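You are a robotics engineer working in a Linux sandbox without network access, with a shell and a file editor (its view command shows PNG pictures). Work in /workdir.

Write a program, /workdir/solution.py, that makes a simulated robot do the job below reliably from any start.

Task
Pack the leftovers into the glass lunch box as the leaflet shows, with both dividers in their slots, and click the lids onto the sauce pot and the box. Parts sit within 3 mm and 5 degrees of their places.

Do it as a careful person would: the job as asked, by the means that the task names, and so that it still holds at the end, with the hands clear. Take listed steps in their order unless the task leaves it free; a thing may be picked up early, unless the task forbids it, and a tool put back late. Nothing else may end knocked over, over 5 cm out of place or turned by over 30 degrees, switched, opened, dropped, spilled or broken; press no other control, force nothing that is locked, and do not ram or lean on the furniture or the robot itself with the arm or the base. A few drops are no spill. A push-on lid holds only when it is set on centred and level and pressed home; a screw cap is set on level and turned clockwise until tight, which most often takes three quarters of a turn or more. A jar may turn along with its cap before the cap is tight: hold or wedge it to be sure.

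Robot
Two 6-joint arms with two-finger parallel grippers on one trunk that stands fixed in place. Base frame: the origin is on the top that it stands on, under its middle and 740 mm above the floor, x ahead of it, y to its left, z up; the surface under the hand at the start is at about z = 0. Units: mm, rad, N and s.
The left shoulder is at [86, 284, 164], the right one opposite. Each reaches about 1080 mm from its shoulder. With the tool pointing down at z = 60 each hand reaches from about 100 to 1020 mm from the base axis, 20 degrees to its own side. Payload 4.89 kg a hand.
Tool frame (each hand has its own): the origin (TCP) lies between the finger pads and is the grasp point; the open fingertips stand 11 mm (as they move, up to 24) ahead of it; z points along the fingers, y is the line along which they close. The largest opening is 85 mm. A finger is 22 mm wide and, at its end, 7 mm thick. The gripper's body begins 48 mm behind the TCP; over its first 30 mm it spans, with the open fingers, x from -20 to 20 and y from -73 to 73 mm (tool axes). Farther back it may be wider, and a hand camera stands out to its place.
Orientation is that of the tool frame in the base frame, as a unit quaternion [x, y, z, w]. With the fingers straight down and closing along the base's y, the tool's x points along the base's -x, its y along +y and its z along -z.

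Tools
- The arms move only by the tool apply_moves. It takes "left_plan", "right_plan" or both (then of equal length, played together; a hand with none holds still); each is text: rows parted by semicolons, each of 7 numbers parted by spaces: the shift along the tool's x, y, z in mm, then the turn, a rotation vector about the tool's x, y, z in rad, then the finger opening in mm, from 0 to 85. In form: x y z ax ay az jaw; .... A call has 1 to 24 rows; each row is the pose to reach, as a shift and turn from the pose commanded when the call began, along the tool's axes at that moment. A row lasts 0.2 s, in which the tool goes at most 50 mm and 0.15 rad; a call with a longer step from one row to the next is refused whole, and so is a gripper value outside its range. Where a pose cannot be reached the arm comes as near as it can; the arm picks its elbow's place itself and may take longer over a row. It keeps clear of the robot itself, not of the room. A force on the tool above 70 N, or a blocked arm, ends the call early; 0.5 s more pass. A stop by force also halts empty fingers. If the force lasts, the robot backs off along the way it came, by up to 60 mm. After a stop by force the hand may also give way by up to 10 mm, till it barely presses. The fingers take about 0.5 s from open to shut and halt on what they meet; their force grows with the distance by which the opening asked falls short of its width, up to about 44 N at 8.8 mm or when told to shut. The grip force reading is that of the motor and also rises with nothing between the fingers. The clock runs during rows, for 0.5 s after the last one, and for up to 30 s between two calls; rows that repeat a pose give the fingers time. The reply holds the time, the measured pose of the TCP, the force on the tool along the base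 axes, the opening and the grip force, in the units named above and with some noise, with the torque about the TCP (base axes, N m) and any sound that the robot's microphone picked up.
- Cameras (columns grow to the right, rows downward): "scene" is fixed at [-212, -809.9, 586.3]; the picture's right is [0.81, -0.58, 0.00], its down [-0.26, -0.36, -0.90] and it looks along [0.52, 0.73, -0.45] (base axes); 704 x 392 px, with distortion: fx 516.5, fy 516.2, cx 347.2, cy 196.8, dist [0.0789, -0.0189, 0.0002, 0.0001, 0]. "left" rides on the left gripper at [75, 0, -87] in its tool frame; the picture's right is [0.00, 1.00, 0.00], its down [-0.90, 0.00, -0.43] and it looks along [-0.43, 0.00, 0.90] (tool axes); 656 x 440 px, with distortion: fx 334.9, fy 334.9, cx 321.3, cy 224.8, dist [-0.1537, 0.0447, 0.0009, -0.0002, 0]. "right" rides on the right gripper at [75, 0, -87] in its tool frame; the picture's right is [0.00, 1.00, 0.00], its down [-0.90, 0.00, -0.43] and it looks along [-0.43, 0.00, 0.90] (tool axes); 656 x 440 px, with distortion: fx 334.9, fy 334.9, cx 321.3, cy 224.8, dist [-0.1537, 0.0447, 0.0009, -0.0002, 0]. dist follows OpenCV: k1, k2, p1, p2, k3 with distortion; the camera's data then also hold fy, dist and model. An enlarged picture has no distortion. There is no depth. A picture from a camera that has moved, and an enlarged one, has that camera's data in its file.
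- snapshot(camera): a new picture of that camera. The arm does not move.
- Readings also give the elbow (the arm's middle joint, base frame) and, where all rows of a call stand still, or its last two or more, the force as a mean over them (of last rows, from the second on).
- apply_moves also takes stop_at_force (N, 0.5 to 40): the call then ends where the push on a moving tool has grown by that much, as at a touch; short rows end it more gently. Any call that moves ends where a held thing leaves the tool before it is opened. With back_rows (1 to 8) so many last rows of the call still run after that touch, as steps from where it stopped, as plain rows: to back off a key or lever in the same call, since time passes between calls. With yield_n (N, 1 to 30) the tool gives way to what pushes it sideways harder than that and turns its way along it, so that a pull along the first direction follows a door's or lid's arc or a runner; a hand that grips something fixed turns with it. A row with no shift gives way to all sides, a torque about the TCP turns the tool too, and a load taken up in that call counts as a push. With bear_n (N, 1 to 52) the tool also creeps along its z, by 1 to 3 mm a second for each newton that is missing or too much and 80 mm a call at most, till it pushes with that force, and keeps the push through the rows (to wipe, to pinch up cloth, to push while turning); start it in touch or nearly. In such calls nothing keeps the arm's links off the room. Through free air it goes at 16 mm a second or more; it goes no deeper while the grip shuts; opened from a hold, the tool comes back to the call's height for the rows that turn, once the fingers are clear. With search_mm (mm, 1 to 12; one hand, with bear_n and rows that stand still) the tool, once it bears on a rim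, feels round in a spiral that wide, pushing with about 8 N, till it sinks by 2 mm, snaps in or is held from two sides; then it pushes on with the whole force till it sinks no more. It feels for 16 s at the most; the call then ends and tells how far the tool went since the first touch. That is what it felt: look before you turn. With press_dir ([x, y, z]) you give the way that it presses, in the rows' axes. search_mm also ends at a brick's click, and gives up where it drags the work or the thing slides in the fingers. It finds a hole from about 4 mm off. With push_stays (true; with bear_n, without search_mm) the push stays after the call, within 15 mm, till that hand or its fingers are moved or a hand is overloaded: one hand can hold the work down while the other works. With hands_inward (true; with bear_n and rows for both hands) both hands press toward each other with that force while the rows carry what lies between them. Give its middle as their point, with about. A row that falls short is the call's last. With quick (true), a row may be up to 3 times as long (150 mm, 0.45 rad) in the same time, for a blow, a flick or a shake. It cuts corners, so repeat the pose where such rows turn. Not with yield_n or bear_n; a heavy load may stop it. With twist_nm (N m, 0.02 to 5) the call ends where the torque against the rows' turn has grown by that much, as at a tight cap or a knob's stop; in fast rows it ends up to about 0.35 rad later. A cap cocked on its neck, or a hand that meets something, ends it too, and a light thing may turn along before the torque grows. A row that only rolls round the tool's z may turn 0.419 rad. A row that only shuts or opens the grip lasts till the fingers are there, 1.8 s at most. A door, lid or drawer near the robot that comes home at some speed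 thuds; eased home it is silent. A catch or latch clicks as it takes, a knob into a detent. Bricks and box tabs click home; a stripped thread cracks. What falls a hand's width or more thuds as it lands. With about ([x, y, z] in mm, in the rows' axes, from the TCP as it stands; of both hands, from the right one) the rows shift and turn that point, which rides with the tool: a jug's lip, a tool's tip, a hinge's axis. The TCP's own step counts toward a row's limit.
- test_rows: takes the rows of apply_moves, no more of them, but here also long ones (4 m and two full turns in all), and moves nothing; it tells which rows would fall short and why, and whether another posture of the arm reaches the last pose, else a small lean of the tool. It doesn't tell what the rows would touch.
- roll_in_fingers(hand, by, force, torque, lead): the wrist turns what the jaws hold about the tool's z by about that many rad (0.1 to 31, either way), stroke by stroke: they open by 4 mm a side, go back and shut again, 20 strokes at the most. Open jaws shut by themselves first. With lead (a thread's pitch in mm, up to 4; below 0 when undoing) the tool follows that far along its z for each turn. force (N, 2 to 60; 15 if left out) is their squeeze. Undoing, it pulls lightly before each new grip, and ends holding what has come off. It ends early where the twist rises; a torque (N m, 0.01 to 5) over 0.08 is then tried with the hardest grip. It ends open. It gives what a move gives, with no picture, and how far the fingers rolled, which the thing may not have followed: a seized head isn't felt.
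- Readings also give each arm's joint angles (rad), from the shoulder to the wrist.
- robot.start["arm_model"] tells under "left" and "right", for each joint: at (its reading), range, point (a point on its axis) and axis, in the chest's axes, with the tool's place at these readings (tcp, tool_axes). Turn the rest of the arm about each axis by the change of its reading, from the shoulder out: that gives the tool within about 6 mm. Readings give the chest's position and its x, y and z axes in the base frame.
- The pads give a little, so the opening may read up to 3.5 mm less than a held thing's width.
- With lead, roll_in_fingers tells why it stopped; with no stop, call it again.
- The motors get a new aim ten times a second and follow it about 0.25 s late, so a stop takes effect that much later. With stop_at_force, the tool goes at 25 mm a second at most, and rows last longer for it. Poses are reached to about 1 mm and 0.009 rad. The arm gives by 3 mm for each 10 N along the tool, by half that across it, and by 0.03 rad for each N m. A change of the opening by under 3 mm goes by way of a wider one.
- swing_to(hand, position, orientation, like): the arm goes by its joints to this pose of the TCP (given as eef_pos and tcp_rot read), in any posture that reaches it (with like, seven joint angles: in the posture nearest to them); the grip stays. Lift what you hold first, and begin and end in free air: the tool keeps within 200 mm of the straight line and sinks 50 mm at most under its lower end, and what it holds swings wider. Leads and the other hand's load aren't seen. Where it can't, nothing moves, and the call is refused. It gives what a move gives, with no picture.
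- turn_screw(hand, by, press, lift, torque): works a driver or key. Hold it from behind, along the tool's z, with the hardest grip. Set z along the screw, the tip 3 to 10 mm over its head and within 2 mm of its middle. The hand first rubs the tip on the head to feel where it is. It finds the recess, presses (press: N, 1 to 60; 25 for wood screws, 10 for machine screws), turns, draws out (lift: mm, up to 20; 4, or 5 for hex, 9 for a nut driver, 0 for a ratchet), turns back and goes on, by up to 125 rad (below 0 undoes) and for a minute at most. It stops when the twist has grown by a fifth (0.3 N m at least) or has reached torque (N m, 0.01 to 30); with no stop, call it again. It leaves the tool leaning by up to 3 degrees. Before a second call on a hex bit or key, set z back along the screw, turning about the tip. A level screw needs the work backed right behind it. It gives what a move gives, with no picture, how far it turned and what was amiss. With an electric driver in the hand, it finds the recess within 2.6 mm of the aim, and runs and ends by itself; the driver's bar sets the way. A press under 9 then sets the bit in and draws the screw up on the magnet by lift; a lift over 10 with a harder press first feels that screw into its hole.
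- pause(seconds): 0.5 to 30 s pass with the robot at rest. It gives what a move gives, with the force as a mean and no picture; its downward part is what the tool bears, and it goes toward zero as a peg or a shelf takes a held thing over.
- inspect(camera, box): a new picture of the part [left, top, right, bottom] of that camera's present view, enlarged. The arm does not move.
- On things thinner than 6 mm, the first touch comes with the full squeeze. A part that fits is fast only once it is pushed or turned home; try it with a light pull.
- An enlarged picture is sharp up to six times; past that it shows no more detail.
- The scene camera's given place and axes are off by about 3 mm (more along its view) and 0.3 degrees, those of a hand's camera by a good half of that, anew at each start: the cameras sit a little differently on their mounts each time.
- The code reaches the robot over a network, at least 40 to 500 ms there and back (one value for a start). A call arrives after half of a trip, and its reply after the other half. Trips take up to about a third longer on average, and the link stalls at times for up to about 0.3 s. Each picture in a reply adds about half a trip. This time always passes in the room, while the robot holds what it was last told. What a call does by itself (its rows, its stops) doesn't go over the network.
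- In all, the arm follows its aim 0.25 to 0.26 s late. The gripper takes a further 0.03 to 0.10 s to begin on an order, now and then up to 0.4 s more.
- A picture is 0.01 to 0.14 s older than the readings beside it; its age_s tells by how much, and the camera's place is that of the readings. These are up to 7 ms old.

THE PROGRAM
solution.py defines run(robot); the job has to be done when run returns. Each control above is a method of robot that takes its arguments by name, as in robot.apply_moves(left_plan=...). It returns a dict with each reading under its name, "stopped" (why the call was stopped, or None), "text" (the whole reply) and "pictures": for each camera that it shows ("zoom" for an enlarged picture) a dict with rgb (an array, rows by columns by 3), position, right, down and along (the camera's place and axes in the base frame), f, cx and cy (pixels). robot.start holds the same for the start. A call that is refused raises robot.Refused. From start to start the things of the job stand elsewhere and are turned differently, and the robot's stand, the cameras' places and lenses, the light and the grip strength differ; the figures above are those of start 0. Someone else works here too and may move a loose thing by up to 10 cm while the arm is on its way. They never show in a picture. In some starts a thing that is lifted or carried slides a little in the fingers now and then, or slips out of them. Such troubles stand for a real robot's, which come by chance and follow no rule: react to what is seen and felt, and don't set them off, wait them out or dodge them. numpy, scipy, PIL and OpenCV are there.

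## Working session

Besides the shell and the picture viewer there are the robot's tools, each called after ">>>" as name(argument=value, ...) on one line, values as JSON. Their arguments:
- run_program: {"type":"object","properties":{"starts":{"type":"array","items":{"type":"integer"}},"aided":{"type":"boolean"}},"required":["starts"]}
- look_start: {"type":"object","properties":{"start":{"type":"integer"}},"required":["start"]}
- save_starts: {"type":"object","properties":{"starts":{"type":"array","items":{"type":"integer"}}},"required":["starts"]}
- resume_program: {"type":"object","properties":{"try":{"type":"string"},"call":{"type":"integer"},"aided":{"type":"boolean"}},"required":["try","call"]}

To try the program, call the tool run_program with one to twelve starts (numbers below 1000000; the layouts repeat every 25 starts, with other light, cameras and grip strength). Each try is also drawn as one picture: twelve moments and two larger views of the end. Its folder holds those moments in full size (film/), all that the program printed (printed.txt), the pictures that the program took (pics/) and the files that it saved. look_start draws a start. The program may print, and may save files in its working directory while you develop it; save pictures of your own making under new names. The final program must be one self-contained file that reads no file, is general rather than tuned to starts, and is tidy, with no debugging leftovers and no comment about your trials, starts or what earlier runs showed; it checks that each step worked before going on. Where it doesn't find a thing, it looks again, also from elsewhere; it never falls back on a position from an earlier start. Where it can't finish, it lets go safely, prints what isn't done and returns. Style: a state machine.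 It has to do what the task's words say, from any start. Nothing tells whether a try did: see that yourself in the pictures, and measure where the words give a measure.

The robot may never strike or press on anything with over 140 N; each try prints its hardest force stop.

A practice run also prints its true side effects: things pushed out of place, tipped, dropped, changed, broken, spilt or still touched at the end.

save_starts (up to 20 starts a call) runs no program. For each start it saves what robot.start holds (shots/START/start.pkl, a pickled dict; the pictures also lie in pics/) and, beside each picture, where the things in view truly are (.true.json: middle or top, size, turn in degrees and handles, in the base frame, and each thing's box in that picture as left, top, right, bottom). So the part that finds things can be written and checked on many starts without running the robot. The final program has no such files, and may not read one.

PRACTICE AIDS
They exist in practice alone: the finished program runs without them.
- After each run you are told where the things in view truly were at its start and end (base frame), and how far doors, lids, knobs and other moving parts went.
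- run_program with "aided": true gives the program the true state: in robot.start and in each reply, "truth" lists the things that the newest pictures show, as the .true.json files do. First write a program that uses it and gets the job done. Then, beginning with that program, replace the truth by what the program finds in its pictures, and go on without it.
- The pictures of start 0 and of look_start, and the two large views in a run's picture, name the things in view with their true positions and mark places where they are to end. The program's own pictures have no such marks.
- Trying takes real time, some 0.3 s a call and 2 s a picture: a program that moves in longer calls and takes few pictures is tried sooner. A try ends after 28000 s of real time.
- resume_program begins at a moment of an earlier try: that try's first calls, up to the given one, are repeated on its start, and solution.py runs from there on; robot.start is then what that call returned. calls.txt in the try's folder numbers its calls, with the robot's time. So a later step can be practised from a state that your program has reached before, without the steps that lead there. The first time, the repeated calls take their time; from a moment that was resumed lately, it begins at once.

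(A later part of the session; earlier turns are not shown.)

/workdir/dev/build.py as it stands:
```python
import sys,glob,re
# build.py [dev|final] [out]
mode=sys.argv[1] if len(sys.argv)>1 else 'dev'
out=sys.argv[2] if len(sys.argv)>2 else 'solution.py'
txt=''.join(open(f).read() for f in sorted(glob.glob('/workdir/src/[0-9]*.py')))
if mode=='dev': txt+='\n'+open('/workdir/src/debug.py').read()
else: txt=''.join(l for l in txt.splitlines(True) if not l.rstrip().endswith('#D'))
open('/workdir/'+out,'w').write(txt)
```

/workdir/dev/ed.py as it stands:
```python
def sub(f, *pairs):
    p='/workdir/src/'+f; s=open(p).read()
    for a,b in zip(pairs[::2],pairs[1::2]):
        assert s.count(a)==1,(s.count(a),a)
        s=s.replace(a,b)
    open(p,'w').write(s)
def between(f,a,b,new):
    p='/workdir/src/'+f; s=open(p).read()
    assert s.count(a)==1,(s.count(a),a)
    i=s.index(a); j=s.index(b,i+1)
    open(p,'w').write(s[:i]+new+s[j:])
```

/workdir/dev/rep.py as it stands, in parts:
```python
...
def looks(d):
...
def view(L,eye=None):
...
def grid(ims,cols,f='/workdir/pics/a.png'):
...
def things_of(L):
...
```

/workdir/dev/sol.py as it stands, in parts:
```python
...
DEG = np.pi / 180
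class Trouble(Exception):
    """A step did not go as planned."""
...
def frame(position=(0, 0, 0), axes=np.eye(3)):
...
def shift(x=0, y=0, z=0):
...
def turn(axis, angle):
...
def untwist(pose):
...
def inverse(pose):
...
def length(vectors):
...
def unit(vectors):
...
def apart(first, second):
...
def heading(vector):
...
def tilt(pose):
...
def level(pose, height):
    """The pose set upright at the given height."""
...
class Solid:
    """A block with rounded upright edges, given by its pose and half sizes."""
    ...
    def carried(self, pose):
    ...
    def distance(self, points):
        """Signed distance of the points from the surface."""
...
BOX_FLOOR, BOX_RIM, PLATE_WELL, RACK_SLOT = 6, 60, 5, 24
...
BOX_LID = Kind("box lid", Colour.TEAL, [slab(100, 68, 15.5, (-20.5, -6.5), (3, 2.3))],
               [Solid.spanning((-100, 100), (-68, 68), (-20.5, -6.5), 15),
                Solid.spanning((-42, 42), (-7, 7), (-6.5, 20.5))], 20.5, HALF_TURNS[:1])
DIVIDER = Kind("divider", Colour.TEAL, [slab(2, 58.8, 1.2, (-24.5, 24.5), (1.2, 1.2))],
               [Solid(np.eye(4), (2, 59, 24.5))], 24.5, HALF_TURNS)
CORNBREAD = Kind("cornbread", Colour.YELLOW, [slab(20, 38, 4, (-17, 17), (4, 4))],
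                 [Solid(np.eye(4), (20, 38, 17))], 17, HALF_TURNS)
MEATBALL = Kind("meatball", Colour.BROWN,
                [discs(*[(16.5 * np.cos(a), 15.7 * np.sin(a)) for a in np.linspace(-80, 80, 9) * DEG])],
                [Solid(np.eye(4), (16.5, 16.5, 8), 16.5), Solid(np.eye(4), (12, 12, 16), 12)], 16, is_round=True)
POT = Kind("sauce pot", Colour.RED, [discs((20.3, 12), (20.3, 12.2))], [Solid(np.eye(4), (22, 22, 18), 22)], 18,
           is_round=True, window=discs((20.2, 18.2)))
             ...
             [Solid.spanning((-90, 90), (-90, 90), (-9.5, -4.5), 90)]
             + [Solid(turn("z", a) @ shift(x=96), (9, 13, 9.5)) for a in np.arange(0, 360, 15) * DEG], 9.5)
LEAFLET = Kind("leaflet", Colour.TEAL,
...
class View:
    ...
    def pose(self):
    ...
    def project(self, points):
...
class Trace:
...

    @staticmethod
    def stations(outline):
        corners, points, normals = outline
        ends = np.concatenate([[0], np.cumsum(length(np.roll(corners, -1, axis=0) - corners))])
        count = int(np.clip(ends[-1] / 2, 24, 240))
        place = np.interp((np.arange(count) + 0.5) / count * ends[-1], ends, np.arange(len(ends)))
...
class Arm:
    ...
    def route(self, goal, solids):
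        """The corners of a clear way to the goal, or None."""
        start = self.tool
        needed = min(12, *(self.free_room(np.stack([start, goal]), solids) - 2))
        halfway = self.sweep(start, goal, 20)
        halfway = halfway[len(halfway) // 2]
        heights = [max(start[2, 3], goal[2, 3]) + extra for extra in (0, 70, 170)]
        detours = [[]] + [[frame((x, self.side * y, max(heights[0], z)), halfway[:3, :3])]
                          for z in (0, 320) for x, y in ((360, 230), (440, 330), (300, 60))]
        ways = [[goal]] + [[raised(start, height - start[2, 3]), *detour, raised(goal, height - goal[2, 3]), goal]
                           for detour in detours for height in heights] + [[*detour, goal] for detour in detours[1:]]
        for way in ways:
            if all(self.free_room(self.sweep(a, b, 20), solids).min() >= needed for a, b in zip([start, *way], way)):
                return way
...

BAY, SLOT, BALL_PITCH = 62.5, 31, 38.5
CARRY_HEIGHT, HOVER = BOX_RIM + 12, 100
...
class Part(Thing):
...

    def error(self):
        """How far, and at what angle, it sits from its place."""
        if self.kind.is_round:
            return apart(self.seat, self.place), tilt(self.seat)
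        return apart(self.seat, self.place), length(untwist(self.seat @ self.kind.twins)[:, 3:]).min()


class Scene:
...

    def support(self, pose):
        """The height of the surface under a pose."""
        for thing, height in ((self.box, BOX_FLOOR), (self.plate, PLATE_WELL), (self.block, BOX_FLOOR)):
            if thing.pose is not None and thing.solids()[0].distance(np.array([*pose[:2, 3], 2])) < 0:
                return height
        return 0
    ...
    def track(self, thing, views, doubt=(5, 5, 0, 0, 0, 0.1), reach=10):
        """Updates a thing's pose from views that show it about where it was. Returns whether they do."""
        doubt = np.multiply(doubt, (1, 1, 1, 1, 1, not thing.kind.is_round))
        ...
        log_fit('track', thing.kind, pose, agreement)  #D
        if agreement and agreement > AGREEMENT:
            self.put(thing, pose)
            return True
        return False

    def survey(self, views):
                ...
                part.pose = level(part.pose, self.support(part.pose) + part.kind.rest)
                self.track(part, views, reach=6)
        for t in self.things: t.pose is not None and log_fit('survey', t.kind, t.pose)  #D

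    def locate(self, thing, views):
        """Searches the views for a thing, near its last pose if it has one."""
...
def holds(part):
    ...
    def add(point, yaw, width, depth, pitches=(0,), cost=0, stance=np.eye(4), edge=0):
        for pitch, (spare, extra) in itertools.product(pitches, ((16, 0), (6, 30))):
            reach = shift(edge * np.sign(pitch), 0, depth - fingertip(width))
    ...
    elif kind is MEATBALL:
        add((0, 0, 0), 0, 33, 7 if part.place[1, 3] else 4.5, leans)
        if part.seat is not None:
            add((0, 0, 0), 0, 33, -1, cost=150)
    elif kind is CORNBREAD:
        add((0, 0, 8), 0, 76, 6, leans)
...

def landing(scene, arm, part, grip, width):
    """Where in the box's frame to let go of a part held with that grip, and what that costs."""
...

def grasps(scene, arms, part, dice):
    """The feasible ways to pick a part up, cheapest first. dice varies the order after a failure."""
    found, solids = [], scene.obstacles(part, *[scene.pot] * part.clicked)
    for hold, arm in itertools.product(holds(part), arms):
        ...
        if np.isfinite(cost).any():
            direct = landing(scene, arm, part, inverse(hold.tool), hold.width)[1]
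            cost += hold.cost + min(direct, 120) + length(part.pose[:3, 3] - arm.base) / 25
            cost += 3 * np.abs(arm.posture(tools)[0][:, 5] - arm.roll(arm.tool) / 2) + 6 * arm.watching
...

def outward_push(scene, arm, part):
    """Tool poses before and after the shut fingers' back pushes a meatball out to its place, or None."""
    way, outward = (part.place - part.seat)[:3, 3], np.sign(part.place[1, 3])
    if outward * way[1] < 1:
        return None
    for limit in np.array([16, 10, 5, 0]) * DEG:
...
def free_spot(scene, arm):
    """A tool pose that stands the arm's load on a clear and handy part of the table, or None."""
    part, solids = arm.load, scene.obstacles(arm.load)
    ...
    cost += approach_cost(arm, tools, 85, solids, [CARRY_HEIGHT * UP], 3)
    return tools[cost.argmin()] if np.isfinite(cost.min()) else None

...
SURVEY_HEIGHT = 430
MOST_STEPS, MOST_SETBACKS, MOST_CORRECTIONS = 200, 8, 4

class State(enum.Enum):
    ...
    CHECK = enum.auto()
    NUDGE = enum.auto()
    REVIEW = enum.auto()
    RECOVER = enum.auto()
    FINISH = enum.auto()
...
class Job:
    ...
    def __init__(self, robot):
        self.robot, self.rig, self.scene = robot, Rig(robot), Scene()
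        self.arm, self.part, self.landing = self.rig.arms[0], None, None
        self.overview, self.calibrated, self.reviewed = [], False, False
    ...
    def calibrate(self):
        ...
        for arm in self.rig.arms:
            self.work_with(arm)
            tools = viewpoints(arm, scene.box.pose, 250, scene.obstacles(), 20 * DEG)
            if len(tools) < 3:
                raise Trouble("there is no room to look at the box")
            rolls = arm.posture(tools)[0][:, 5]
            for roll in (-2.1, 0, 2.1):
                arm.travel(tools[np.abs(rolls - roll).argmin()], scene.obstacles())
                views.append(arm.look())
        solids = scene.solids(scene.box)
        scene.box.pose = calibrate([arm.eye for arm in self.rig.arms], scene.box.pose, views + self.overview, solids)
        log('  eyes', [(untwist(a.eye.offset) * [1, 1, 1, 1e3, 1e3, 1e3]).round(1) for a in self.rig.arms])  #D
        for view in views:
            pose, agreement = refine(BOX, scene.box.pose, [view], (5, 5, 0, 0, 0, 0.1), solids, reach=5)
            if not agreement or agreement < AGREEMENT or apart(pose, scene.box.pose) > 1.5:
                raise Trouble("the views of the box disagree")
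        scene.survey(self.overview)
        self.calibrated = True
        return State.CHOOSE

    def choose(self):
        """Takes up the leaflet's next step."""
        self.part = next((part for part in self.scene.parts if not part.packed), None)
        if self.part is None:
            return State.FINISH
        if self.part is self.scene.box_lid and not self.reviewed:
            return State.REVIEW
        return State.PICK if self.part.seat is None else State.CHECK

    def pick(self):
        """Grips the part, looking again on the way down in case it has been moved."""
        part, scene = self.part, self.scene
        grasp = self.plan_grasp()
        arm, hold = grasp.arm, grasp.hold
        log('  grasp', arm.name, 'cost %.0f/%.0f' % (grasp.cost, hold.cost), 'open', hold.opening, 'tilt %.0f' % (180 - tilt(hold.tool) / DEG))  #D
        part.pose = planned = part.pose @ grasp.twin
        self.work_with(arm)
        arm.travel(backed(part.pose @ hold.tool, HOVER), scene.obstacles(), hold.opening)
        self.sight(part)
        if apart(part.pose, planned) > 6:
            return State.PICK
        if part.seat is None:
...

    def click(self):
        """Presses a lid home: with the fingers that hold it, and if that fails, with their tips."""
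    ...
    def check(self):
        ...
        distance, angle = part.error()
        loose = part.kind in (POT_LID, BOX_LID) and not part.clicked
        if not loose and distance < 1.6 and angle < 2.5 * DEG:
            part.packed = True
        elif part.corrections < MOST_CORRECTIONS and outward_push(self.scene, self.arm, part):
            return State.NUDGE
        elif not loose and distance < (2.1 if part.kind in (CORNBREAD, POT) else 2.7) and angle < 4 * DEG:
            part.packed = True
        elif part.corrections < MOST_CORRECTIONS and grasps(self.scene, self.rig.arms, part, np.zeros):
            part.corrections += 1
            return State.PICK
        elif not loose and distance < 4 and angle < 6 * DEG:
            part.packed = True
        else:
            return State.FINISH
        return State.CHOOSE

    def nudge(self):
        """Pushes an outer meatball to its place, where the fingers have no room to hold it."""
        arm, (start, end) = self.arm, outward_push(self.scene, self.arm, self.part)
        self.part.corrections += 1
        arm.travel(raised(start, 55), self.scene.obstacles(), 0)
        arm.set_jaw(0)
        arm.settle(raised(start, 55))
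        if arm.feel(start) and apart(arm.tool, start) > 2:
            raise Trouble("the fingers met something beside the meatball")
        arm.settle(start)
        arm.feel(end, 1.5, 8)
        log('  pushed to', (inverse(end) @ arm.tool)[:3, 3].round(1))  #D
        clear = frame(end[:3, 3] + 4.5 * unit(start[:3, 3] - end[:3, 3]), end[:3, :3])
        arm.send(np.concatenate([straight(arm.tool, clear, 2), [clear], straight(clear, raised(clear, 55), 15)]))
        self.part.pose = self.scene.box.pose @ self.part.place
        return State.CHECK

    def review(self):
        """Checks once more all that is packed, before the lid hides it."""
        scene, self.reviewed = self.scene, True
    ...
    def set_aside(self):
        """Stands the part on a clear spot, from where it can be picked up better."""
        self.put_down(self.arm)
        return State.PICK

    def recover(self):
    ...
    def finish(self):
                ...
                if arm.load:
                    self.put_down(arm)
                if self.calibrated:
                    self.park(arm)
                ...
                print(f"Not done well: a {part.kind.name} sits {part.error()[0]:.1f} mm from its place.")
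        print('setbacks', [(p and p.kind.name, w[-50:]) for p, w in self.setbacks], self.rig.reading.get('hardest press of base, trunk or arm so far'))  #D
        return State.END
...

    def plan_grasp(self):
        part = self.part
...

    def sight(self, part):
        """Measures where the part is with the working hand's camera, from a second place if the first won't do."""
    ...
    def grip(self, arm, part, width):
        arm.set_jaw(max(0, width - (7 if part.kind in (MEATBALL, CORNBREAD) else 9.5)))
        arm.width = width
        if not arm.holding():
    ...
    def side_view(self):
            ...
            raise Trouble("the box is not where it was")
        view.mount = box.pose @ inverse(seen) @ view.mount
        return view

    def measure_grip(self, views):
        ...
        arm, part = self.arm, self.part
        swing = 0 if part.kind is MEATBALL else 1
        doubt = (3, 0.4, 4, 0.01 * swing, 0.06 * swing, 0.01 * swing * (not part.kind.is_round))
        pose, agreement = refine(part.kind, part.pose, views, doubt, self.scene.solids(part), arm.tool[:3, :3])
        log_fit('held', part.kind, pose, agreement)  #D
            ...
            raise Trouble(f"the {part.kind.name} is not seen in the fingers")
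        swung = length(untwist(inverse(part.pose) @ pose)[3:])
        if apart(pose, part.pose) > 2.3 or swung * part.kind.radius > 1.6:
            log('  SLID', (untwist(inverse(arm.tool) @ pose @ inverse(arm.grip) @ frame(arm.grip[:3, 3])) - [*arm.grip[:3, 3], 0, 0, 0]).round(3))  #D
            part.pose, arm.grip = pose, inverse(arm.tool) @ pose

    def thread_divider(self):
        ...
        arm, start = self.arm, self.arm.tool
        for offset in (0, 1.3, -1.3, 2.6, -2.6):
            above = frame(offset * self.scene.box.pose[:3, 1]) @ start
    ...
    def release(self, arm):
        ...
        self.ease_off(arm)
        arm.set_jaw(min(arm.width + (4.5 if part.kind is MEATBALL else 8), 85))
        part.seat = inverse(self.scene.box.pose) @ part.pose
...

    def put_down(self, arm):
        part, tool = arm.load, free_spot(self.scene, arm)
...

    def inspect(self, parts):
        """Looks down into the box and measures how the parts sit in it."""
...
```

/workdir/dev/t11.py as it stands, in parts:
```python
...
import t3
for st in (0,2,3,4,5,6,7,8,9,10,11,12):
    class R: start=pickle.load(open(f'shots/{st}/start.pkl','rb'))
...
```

```bash
cd /workdir/dev; cat > e1.py <<'EOF'
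from ed import *
# ---- route
between('3_motion.py','''        start = self.tool
        needed = min(12''','''        halfway = self.sweep(start, goal, 20)''','''        start = self.tool
        needed = min(10, *(self.free_room(np.stack([start, goal]), solids) - 2))

        def clear(poses):
            astray = np.min([length((poses - end)[:, :2, 3]) for end in (start, goal)], 0) > 3
            return np.all(self.free_room(poses, solids) >= np.where(astray, max(needed, 4), needed))

''')
sub('3_motion.py','''            if all(self.free_room(self.sweep(a, b, 20), solids).min() >= needed for a, b in zip([start, *way], way)):''',
'''            if all(clear(self.sweep(a, b, 20)) for a, b in zip([start, *way], way)):''')
# ---- scene
sub('4_scene.py','BAY, SLOT, BALL_PITCH = 62.5, 31, 38.5','BAY, SLOT, BALL_PITCH, BALL_LANDING = 62.5, 31, 38.5, 25',
'''        """Updates a thing's pose from views that show it about where it was. Returns whether they do."""''',
'''        """Updates a thing's pose if the views show it about where it was. Returns whether, or None if it is hidden."""''',
'''        if agreement and agreement > AGREEMENT:
            self.put(thing, pose)
            return True
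        return False
''','''        if agreement is None:
            return None
        if agreement > AGREEMENT:
            self.put(thing, pose)
        return bool(agreement > AGREEMENT)
''',
'''        add((0, 0, 0), 0, 33, 7 if part.place[1, 3] else 4.5, leans)
        if part.seat is not None:
            add((0, 0, 0), 0, 33, -1, cost=150)
''','''        add((0, 0, 0), 0, 33, 6.5 if part.place[1, 3] else 5, leans)
        if part.seat is not None:
            add((0, 0, 0), 0, 33, 0.5, cost=150)
''',
'''        for pitch, (spare, extra) in itertools.product(pitches, ((16, 0), (6, 30))):''',
'''        for pitch, (spare, extra) in itertools.product(pitches, ((16, 0), (6 if part.seat is None else 4, 30))):''',
'''    def error(self):''','''    def nearest_place(self):
        """The nearest of the poses that count as its place."""
        if self.kind.is_round:
            return frame(self.place[:3, 3], level(self.seat, 0)[:3, :3])
        return max(self.place @ self.kind.twins, key=lambda twin: np.sum(twin[:3, :3] * self.seat[:3, :3]))

    def error(self):''',
'''        if self.kind.is_round:
            return apart(self.seat, self.place), tilt(self.seat)
        return apart(self.seat, self.place), length(untwist(self.seat @ self.kind.twins)[:, 3:]).min()
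''','''        return length(untwist(inverse(self.seat) @ self.nearest_place()).reshape(2, 3))
''',
'''                self.track(part, views, reach=6)
''','''                self.track(part, views, reach=6)
            if part.pose is not None and not part.packed and self.stands_on(self.box, part.pose):
                part.seat = inverse(self.box.pose) @ part.pose
''',
'''    def support(self, pose):''','''    @staticmethod
    def stands_on(thing, pose):
        return thing.pose is not None and thing.solids()[0].distance(np.array([*pose[:2, 3], 2])) < 0

    def support(self, pose):''',
'''            if thing.pose is not None and thing.solids()[0].distance(np.array([*pose[:2, 3], 2])) < 0:
''','''            if self.stands_on(thing, pose):
''')
between('4_scene.py','def landing(','def grasps(','''def short_of_the_wall(place):
    """The fingers have no room to hold a meatball at an outer place, so it is set down short of it."""
    return shift(y=np.clip(place[1, 3], -BALL_LANDING, BALL_LANDING) - place[1, 3]) @ place


def landing(scene, arm, part, grip, width):
    """Where in the box's frame to let go of a part held with that grip, and what that costs."""
    place, spins, drops, leans = short_of_the_wall(part.place), (0, 180), (0,), (0,)
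    if part is scene.pot_lid:
        place = shift(*scene.pot.seat[:2, 3], place[2, 3])
    if part.kind is MEATBALL:
        drops = range(0, 11)
        if place[1, 3]:
            leans = np.sign(place[1, 3]) * np.array([0, 5, 9])
        else:
            spins = [half + way * angle for half in (0, 180) for way in (1, -1) for angle in range(44, 57, 2)]
    options = np.array(list(itertools.product(spins, drops, leans)))
    poses = np.stack([raised(place, drop) @ turn("x", lean * DEG) @ turn("z", spin * DEG)
                      for spin, drop, lean in options])
    tools = scene.box.pose @ poses @ inverse(grip)
    solids = scene.obstacles(part, *[scene.pot] * (part is scene.pot_lid))
    cost = approach_cost(arm, tools, width + 3, solids, np.outer((8, 20, 70), UP), -1)
    rolls = arm.posture(tools)[0][:, 5]
    cost += options[:, 1] ** 2 + 1.5 * np.abs(rolls - arm.roll(arm.tool)) * (arm.load is part)
    return poses[cost.argmin()], cost.min()


''')
sub('4_scene.py','''    found, solids = [], scene.obstacles(part, *[scene.pot] * part.clicked)''','''    found, solids = [], scene.obstacles(part)''',
'''def outward_push(''','''def adjustment(scene, arm, part):
    """A hold, and the tool poses before and after it shifts a part within its bay to where it belongs, or None."""
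    goal = short_of_the_wall(part.nearest_place())
    if part.kind in (DIVIDER, BOX_LID) or abs((goal - part.seat)[0, 3]) > 15 or tilt(part.seat) > 10 * DEG:
        return None
    solids, best = scene.obstacles(part, *[scene.pot] * part.clicked), (np.inf, None)
    for hold in holds(part):
        if hold.cost < best[0]:
            starts, ends = (scene.box.pose @ pose @ part.kind.twins @ hold.tool for pose in (part.seat, goal))
            cost = sum(approach_cost(arm, tools, hold.opening, solids, [20 * UP, 55 * UP], -1) for tools in (starts, ends))
            cost += hold.cost + 3 * np.abs(arm.posture(starts)[0][:, 5] - arm.roll(arm.tool))
            if cost.min() < best[0]:
                best = cost.min(), (hold, starts[cost.argmin()], ends[cost.argmin()])
    return best[1]


def outward_push(''',
'''    if outward * way[1] < 1:
        return None''','''    if outward * way[1] < 1 or abs(way[0]) > 15:
        return None''')
# ---- job
sub('5_job.py','''    NUDGE = enum.auto()
''','''    NUDGE = enum.auto()
    ADJUST = enum.auto()
''',
'''        self.arm, self.part, self.landing = self.rig.arms[0], None, None''',
'''        self.arm, self.part, self.origin, self.landing = self.rig.arms[0], None, None, None''',
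'''            return State.REVIEW
        return State.PICK if''','''            return State.REVIEW
        if self.part.kind is MEATBALL:
            self.choose_meatball()
        return State.PICK if''',
'''        print('setbacks', [(p and p.kind.name, w[-50:]) for p, w in self.setbacks], self.rig.reading.get('hardest press of base, trunk or arm so far'))  #D''',
'''        print('setbacks', len(self.setbacks))  #D''')
between('5_job.py','''        self.work_with(arm)
        arm.travel(backed(part.pose @ hold.tool, HOVER)''','    def click(self):','''        self.work_with(arm)
        arm.travel(self.lookout(backed(part.pose @ hold.tool, HOVER)), scene.obstacles(), hold.opening)
        self.sight(part, 5)
        if apart(part.pose, planned) > 6:
            return State.PICK
        planned, close = part.pose, backed(part.pose @ hold.tool, 38 if part.seat is None else 60)
        arm.slide(close)
        self.sight(part, 1.5)
        if apart(part.pose, planned) > 3:
            return State.PICK
        arm.settle(part.pose @ inverse(planned) @ close)
        if arm.feel(part.pose @ hold.tool) and apart(arm.tool, part.pose @ hold.tool) > 3:
            raise Trouble(f"the fingers met something beside the {part.kind.name}")
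        arm.settle(part.pose @ hold.tool, 0.8)
        self.grip(arm, part, hold.width, 7 if part.kind in (MEATBALL, CORNBREAD) else 9.5)
        self.origin, part.seat = part.pose, None
        arm.slide(raised(arm.tool, 25), 8)
        arm.slide(raised(arm.tool, CARRY_HEIGHT - self.underside(part)))
        return State.CARRY

    def carry(self):
        """Brings the part over its place and measures there how it is held and where the box is."""
        arm, part, scene = self.arm, self.part, self.scene
        self.landing, cost = landing(scene, arm, part, arm.grip, arm.width)
        if not np.isfinite(cost):
            return State.SET_ASIDE
        arm.travel(self.over_landing(CARRY_HEIGHT), scene.obstacles(part))
        close = arm.look()
        if part is not scene.box_lid and scene.track(scene.box, [close], (1, 1, 0, 0, 0, 0.01), 6) is False:
            raise Trouble("the box is not where it was")
        if not arm.holding():
            raise Trouble(f"the {part.kind.name} is no longer in the fingers")
        if part.kind is not MEATBALL:
            self.measure_grip([close, self.side_view()])
        self.landing, cost = landing(scene, arm, part, arm.grip, arm.width)
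        log('  landing', (self.landing[:3, 3] - part.place[:3, 3]).round(1), round(heading(self.landing[:3, 0]) / DEG), round(tilt(self.landing) / DEG), round(cost, 1))  #D
        if not np.isfinite(cost):
            return State.SET_ASIDE
        if length(untwist(inverse(arm.tool) @ self.over_landing(CARRY_HEIGHT))[3:]) > 0.3:
            arm.travel(self.over_landing(CARRY_HEIGHT), scene.obstacles(part))
        arm.settle(self.over_landing(BOX_RIM + 5))
        return State.SET_IN

    def set_in(self):
        """Lowers the part into its place by feel."""
        arm, part = self.arm, self.part
        goal = self.scene.box.pose @ self.landing @ inverse(arm.grip)
        lid, guided = part.kind in (POT_LID, BOX_LID), part.kind in (DIVIDER, BOX_LID)
        if part.kind is DIVIDER:
            self.thread_divider()
            goal = raised(arm.tool, goal[2, 3] - arm.tool[2, 3])
        near = raised(goal, 6 if lid else 3)
        if not arm.feel(near, force=9 if guided else 4):
            if not guided:
                arm.settle(near)
            if part.kind is MEATBALL:
                arm.feel(goal, 1, 3)
            elif not arm.feel(raised(goal, -8), 1, 10 if part.kind is DIVIDER else 3):
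                raise Trouble(f"the {part.kind.name} found nothing to rest on")
        log('  touch at', (arm.tool[:3, 3] - goal[:3, 3]).round(1))  #D
        if arm.tool[2, 3] > goal[2, 3] + 7.5:
            raise Trouble(f"the {part.kind.name} met something on its way in")
        if lid:
            return State.CLICK
        self.release(arm)
        return State.CHECK

''')
between('5_job.py','''        loose = part.kind in (POT_LID, BOX_LID) and not part.clicked''','    def review(self):','''        loose = part.kind in (POT_LID, BOX_LID) and not part.clicked
        fair = not loose and distance < (2.1 if part.kind in (CORNBREAD, POT) else 2.6) and angle < 4 * DEG
        part.corrections += 1
        if part.corrections <= MOST_CORRECTIONS:
            if distance > 1.6 and outward_push(self.scene, self.arm, part):
                return State.NUDGE
            if not fair and not loose and adjustment(self.scene, self.arm, part):
                return State.ADJUST
            if not fair and not part.clicked and grasps(self.scene, self.rig.arms, part, np.zeros):
                return State.PICK
        part.packed = not loose and distance < 6 and angle < 8 * DEG
        return State.CHOOSE if part.packed else State.FINISH

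    def nudge(self):
        """Pushes an outer meatball to its place, where the fingers have no room to hold it."""
        arm, (start, end) = self.arm, outward_push(self.scene, self.arm, self.part)
        self.reach_in(start, 0)
        arm.feel(end, 1.5, 8)
        log('  pushed to', (inverse(end) @ arm.tool)[:3, 3].round(1))  #D
        clear = frame(end[:3, 3] + 4.5 * unit(start[:3, 3] - end[:3, 3]), end[:3, :3])
        arm.send(np.concatenate([straight(arm.tool, clear, 2), [clear], straight(clear, raised(clear, 55), 15)]))
        self.part.pose = self.scene.box.pose @ self.part.place
        return State.CHECK

    def adjust(self):
        """Takes the part lightly where it sits and shifts it within its bay."""
        arm, (hold, start, end) = self.arm, adjustment(self.scene, self.arm, self.part)
        self.reach_in(start, hold.opening)
        self.grip(arm, self.part, hold.width, 4.5)
        arm.feel(raised(end, 0.5), 2, 8)
        arm.settle(raised(end, 0.5))
        self.release(arm)
        return State.CHECK

''')
sub('5_job.py','MOST_STEPS, MOST_SETBACKS, MOST_CORRECTIONS = 200, 8, 4','MOST_STEPS, MOST_SETBACKS, MOST_CORRECTIONS = 150, 8, 6',
'''        self.put_down(self.arm)
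        return State.PICK
''','''        spot = free_spot(self.scene, self.arm)
        if spot is None:
            return State.FINISH
        self.put_down(self.arm, spot)
        return State.PICK
''',
'''                    self.put_down(arm)
''','''                    self.put_down(arm, self.origin)
''',
'''    def plan_grasp(self):''','''    def choose_meatball(self):
        """Any meatball will do: first one that is in the box, else the hardest to get at, as the last needs most room."""
        scene, part = self.scene, self.part

        def urgency(ball):
            if ball.seat is not None:
                return 1000 - apart(ball.seat, part.place)
            return next((grasp.cost for grasp in grasps(scene, self.rig.arms, ball, np.zeros, False)), 0)

        best = max((ball for ball in scene.meatballs if not ball.packed), key=urgency)
        part.pose, part.seat, best.pose, best.seat = best.pose, best.seat, part.pose, part.seat
        first, second = scene.meatballs[:2]
        if part is first and not second.packed and part.seat is not None and part.seat[1, 3] * part.place[1, 3] < 0:
            first.place, second.place = second.place, first.place

    def lookout(self, tool):
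        """A pose near the given one from which to see the part: not edge on, if it is a divider."""
        tools = tool @ frame([(0, y, 0) for y in (60, -60, 0)])
        clear = self.arm.free_room(tools, self.scene.obstacles() + self.arm.other.solids()) > 20
        return tools[clear.argmax()] if self.part.kind is DIVIDER and clear.any() else tool

    def reach_in(self, tool, jaw):
        arm = self.arm
        arm.travel(raised(tool, 55), self.scene.obstacles(), jaw)
        arm.set_jaw(jaw)
        arm.settle(raised(tool, 55))
        if arm.feel(tool) and apart(arm.tool, tool) > 2.5:
            raise Trouble(f"the fingers met something beside the {self.part.kind.name}")
        arm.settle(tool)

    def plan_grasp(self):''')
between('5_job.py','    def sight(self, part):','        arm.width = width','''    def sight(self, part, spread):
        """Measures where the part is with the working hand's camera, from a second place if the first won't do."""
        arm = self.arm
        if not self.scene.track(part, [arm.look()], np.multiply(spread, (1, 1, 0, 0, 0, 0.02))):
            arm.slide(raised(arm.tool @ shift(x=-35), 25))
            if not self.scene.track(part, [arm.look()], reach=14):
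                raise Trouble(f"the {part.kind.name} is not where it was")

    def grip(self, arm, part, width, squeeze):
        arm.set_jaw(max(0, width - squeeze))
''')
sub('5_job.py','''        view.mount = box.pose @ inverse(seen) @ view.mount
''','''        view.mount, view.slack = box.pose @ inverse(seen) @ view.mount, 0.8
''',
'''        swing = 0 if part.kind is MEATBALL else 1
        doubt = (3, 0.4, 4, 0.01 * swing, 0.06 * swing, 0.01 * swing * (not part.kind.is_round))
''','''        doubt = (0.6, 0.5, 0.8, 0.004, 0.007, 0.004 * (not part.kind.is_round))
''',
'''        swung = length(untwist(inverse(part.pose) @ pose)[3:])
        if apart(pose, part.pose) > 2.3 or swung * part.kind.radius > 1.6:
            log('  SLID',''','''        if apart(pose, part.pose) > 2.3 or length(untwist(inverse(part.pose) @ pose)[3:]) * part.kind.radius > 1.6: log('  SLID',''',
'''            part.pose, arm.grip = pose, inverse(arm.tool) @ pose''','''        part.pose, arm.grip = pose, inverse(arm.tool) @ pose''',
'''(0, 1.3, -1.3, 2.6, -2.6)''','''(0, 1.3, -1.3, 2.6, -2.6, 3.9, -3.9)''',
'''        arm.set_jaw(min(arm.width + (4.5 if part.kind is MEATBALL else 8), 85))''',
'''        arm.set_jaw(max(arm.gap + 3.2, 36.5) if part.kind is MEATBALL else min(arm.width + 8, 85))''')
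between('5_job.py','    def put_down(self, arm):','    def inspect(self, parts):','''    def put_down(self, arm, pose):
        part, tool = arm.load, pose @ inverse(arm.grip)
        arm.travel(raised(tool, CARRY_HEIGHT), self.scene.obstacles(part))
        if not arm.feel(raised(tool, 6)):
            arm.feel(raised(tool, -10), 1, 3)
        self.release(arm)
        part.pose, part.seat = pose, None

''')
sub('4_scene.py','''    """A tool pose that stands the arm's load on a clear and handy part of the table, or None."""''',
'''    """A pose on a clear and handy part of the table in which the arm can stand its load, or None."""''',
'''    return tools[cost.argmin()] if np.isfinite(cost.min()) else None''','''    return poses[cost.argmin()] if np.isfinite(cost.min()) else None''',
'''def grasps(scene, arms, part, dice):''','''def grasps(scene, arms, part, dice, with_landing=True):''',
'''            direct = landing(scene, arm, part, inverse(hold.tool), hold.width)[1]''',
'''            direct = landing(scene, arm, part, inverse(hold.tool), hold.width)[1] if with_landing else 0''',
'min(direct, 120)','min(direct, 160)')
EOF
python3 e1.py && cd .. && python3 dev/build.py dev dev/sol.py && python3 dev/build.py dev && PYTHONPATH=dev timeout 560 python3 dev/t11.py | cut -c1-420
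```

```text
Traceback (most recent call last):
  File "/workdir/dev/t11.py", line 1, in <module>
    from rep import *
  File "/workdir/dev/rep.py", line 2, in <module>
    import util, sol as S
  File "/workdir/dev/util.py", line 1, in <module>
    import json, numpy as np, cv2
ModuleNotFoundError: No module named 'cv2'
```

```bash
cd /workdir; timeout 560 python3 dev/t11.py | sed 's/ | /|/g; s/meatb/m/g; s/divid/d/g; s/cornb/c/; s/sauce/s/' | cut -c1-330
```

```text
0 20 [340. 340.]|[ 400. -380.]|d l c26 h0 L0|d l c24 h0 L0|m l c43 h0 L17 d2 a180|mall NONE [497. 367.]|m l c222 h45 Linf d0 a44|c l c220 h45 Linf|s r c20 h0 L0|pot l r c24 h0 L0|box l r c26 h0 L0
2 17 [400. 240.]|[ 400. -440.]|d l c26 h0 L0|d l c25 h0 L0|m l c42 h0 L17 d2 a0|m l c285 h68 Linf d0 a0|m l c231 h45 Linf d0 a44|c l c27 h0 L0|s r c22 h0 L0|pot l l c28 h0 L0|box l r c43 h22 L0
3 20 [400. 440.]|[ 400. -300.]|d l c24 h0 L0|d l c23 h0 L0|m l c43 h0 L17 d2 a0|m l c43 h0 L17 d2 a0|m l c65 h0 L41 d3 a50|c l c28 h0 L0|s r c19 h0 L0|pot l r c27 h0 L0|box l r c29 h0 L0
4 18 [400. 240.]|[ 400. -440.]|d r c31 h0 L0|d r c33 h0 L0|m l c42 h0 L17 d2 a0|m l c109 h30 L17 d2 a180|m l c66 h0 L41 d3 a50|c r c83 h0 L0|s r c20 h0 L0|pot l l c28 h0 L0|box l r c22 h0 L0
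5 18 [400. 420.]|[ 400. -320.]|d l c21 h0 L0|d l c79 h22 L0|m l c36 h0 L17 d2 a0|m l c45 h0 L17 d2 a180|m l c98 h0 L41 d3 a50|c l c23 h0 L0|s r c26 h0 L0|pot l l c22 h0 L0|box l r c22 h0 L0
6 18 [400. 320.]|[ 400. -400.]|d r c33 h0 L0|d r c34 h0 L0|m l c42 h0 L17 d2 a180|m r c78 h0 L17 d2 a0|m l c88 h0 L41 d3 a50|c l c248 h65 Linf|s r c27 h0 L0|pot l l c28 h0 L0|box l r c22 h0 L0
7 24 [400. 340.]|[ 400. -360.]|d r c33 h0 L0|d l c47 h22 L0|m l c42 h0 L17 d2 a0|m l c44 h0 L17 d2 a180|m l c68 h0 L41 d3 a48|c l c264 h88 Linf|s r c20 h0 L0|pot l r c22 h0 L0|box l r c22 h0 L0
8 21 [400. 360.]|[ 400. -380.]|d l c23 h0 L0|d l c24 h0 L0|m l c41 h0 L17 d2 a0|m l c77 h22 L37 d0 a0|m l c200 h22 Linf d0 a44|c l c29 h0 L0|s r c24 h0 L0|pot l l c25 h0 L0|box l l c61 h0 L0
9 22 [400. 280.]|[ 400. -440.]|d l c28 h0 L0|d l c27 h0 L0|m l c41 h0 L17 d2 a0|m l c88 h22 L37 d0 a0|m l c221 h22 Linf d0 a44|c l c231 h45 Linf|s l c24 h0 L0|pot l r c24 h0 L0|box l r c35 h0 L0
10 26 [400. 360.]|[ 400. -380.]|d l c23 h0 L0|d l c22 h0 L0|m r c57 h0 L17 d2 a0|m l c42 h0 L17 d2 a0|m l c66 h0 L41 d3 a50|c l c31 h0 L0|s r c23 h0 L0|pot l r c26 h0 L0|box l r c24 h0 L0
11 18 [400. 360.]|[ 400. -380.]|d l c104 h45 L0|d l c26 h0 L0|m l c39 h0 L17 d2 a180|m l c41 h0 L17 d2 a0|m l c69 h0 L41 d3 a48|c l c49 h0 L0|s l c23 h0 L0|pot l r c25 h0 L0|box l r c23 h0 L0
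12 24 [400. 260.]|[ 400. -440.]|d l c28 h0 L0|d l c30 h0 L0|m l c43 h0 L17 d2 a0|m l c38 h0 L17 d2 a0|m l c69 h0 L41 d3 a48|c l c35 h0 L0|s r c24 h0 L0|pot l l c22 h0 L0|box l r c24 h0 L0
```

```bash
cd /workdir; cat > dev/v1.py <<'EOF'
from rep import *
Ls=looks('runs/015_start0'); L=Ls[14]; th=things_of(L)
for t in th: print(t.kind.name, t.pose[:3,3].round(), end='; ')
ims=[]
plate=th[1]
for L in Ls[:4]:
    v=view(L); p=v.project(plate.pose[None,:3,3])[0]
    if 60<p[0]<690 and 60<p[1]<450:
        M=np.array([[2.6,0,250-2.6*p[0]],[0,2.6,250-2.6*p[1]]]); ims.append(cv2.warpAffine(np.clip(v.rgb*1.2,0,255),M,(500,500)).astype(np.uint8))
grid(ims[:2],2)
EOF
python3 dev/v1.py; grep -E "TROUBLE|grasp " runs/015_start0/log.txt | head -20; grep -o '"name": "supper plate"[^}]*' shots/0/pics/*left*.true.json shots/0/*.true.json 2>/dev/null| head -2; ls shots
```

```text
leaflet [614.  12.   0.]; plate [420. 368.  10.]; drying block [289. 167.  12.]; lunch box [368. -19.  30.]; divider [297. 145.  30.]; divider [280. 190.  30.]; meatball [460. 130.  16.]; meatball [496. 366.  21.]; meatball [124. 235.  16.]; cornbread [233. 447.  17.]; sauce pot [ 134. -125.   18.]; pot lid [ 436. -231.    6.]; box lid [ 444. -378.   20.];  39 grasp left cost 26/0 open 20 tilt 0
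 66 grasp left cost 17/0 open 20 tilt 0
 98 grasp left cost 52/0 open 49 tilt 0
142 TROUBLE no hand can get at the meatball
160 grasp right cost 251/98 open 39 tilt 45
174 TROUBLE the box is not where it was
179 TROUBLE the box is not where it was
184 TROUBLE the box is not where it was
189 TROUBLE the box is not where it was
194 TROUBLE the box is not where it was
199 TROUBLE the box is not where it was
204 TROUBLE the box is not where it was
209 TROUBLE the box is not where it was
shots/0/pics/000_left.true.json:"name": "supper plate", "centre": [421.0, 370.0, 10.0], "size": [210.0, 210.0, 19.0], "yaw": -82.0, "tilt": 0, "foot_top_z": [0.0, 19.0], "box": [208, -14, 439, 167]
0
1
10
11
12
13
14
2
3
4
5
6
7
8
9
```

View /workdir/pics/a.png

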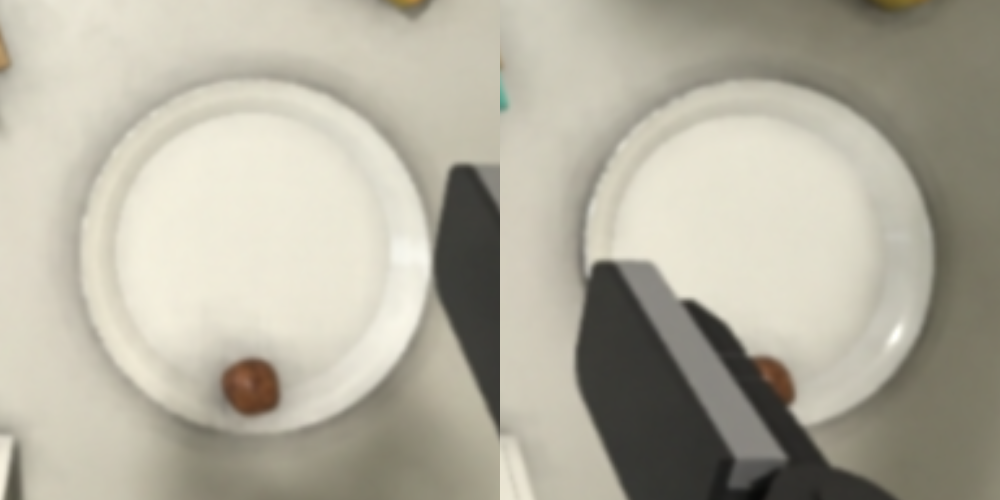

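```bash
cd /workdir/dev; python3 - <<'EOF'
from ed import *
sub('1_geometry.py','''             + [Solid(turn("z", a) @ shift(x=96), (9, 13, 9.5)) for a in np.arange(0, 360, 15) * DEG], 9.5)''',
'''             + [rim.carried(turn("z", angle)) for angle in np.arange(0, 360, 18) * DEG
                for rim in (Solid(shift(100.5), (4.5, 16, 9.5)),
                            Solid(shift(92, 0, 0.5) @ turn("y", -45 * DEG), (10, 15, 3.5)))], 9.5)''')
sub('4_scene.py','''        add((0, 0, 0), 0, 33, 6.5 if part.place[1, 3] else 5, leans)
''','''        add((0, 0, 0), 0, 33, 6.5 if part.place[1, 3] else 5, leans)
        for aside in (4.5, -4.5):
            add((aside, 0, 0), 0, 33, 4.5, leans[:3], 35)
''')
EOF
cd ..; python3 dev/build.py dev dev/sol.py && python3 dev/build.py dev && sed -i 's/for st in (0,2,3,4,5,6,7,8,9,10,11,12):/for st in map(int,sys.argv[1:]):/' dev/t11.py && python3 dev/t11.py 0 2 | cut -c1-330
```

```text
0 25 [340. 340.] | [ 400. -380.] | divid l c26 h0 L0 | divid l c24 h0 L0 | meatb l c43 h0 L17 d2 a180 | meatb l c96 h35 L8 d1 a0 | meatb l c222 h45 Linf d0 a44 | cornb l c220 h45 Linf | sauce r c20 h0 L0 | pot l r c24 h0 L0 | box l r c26 h0 L0
2 24 [400. 240.] | [ 400. -440.] | divid l c26 h0 L0 | divid l c25 h0 L0 | meatb l c42 h0 L17 d2 a0 | meatb l c105 h22 L37 d0 a0 | meatb l c231 h45 Linf d0 a44 | cornb l c27 h0 L0 | sauce r c22 h0 L0 | pot l l c28 h0 L0 | box l r c43 h22 L0
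```

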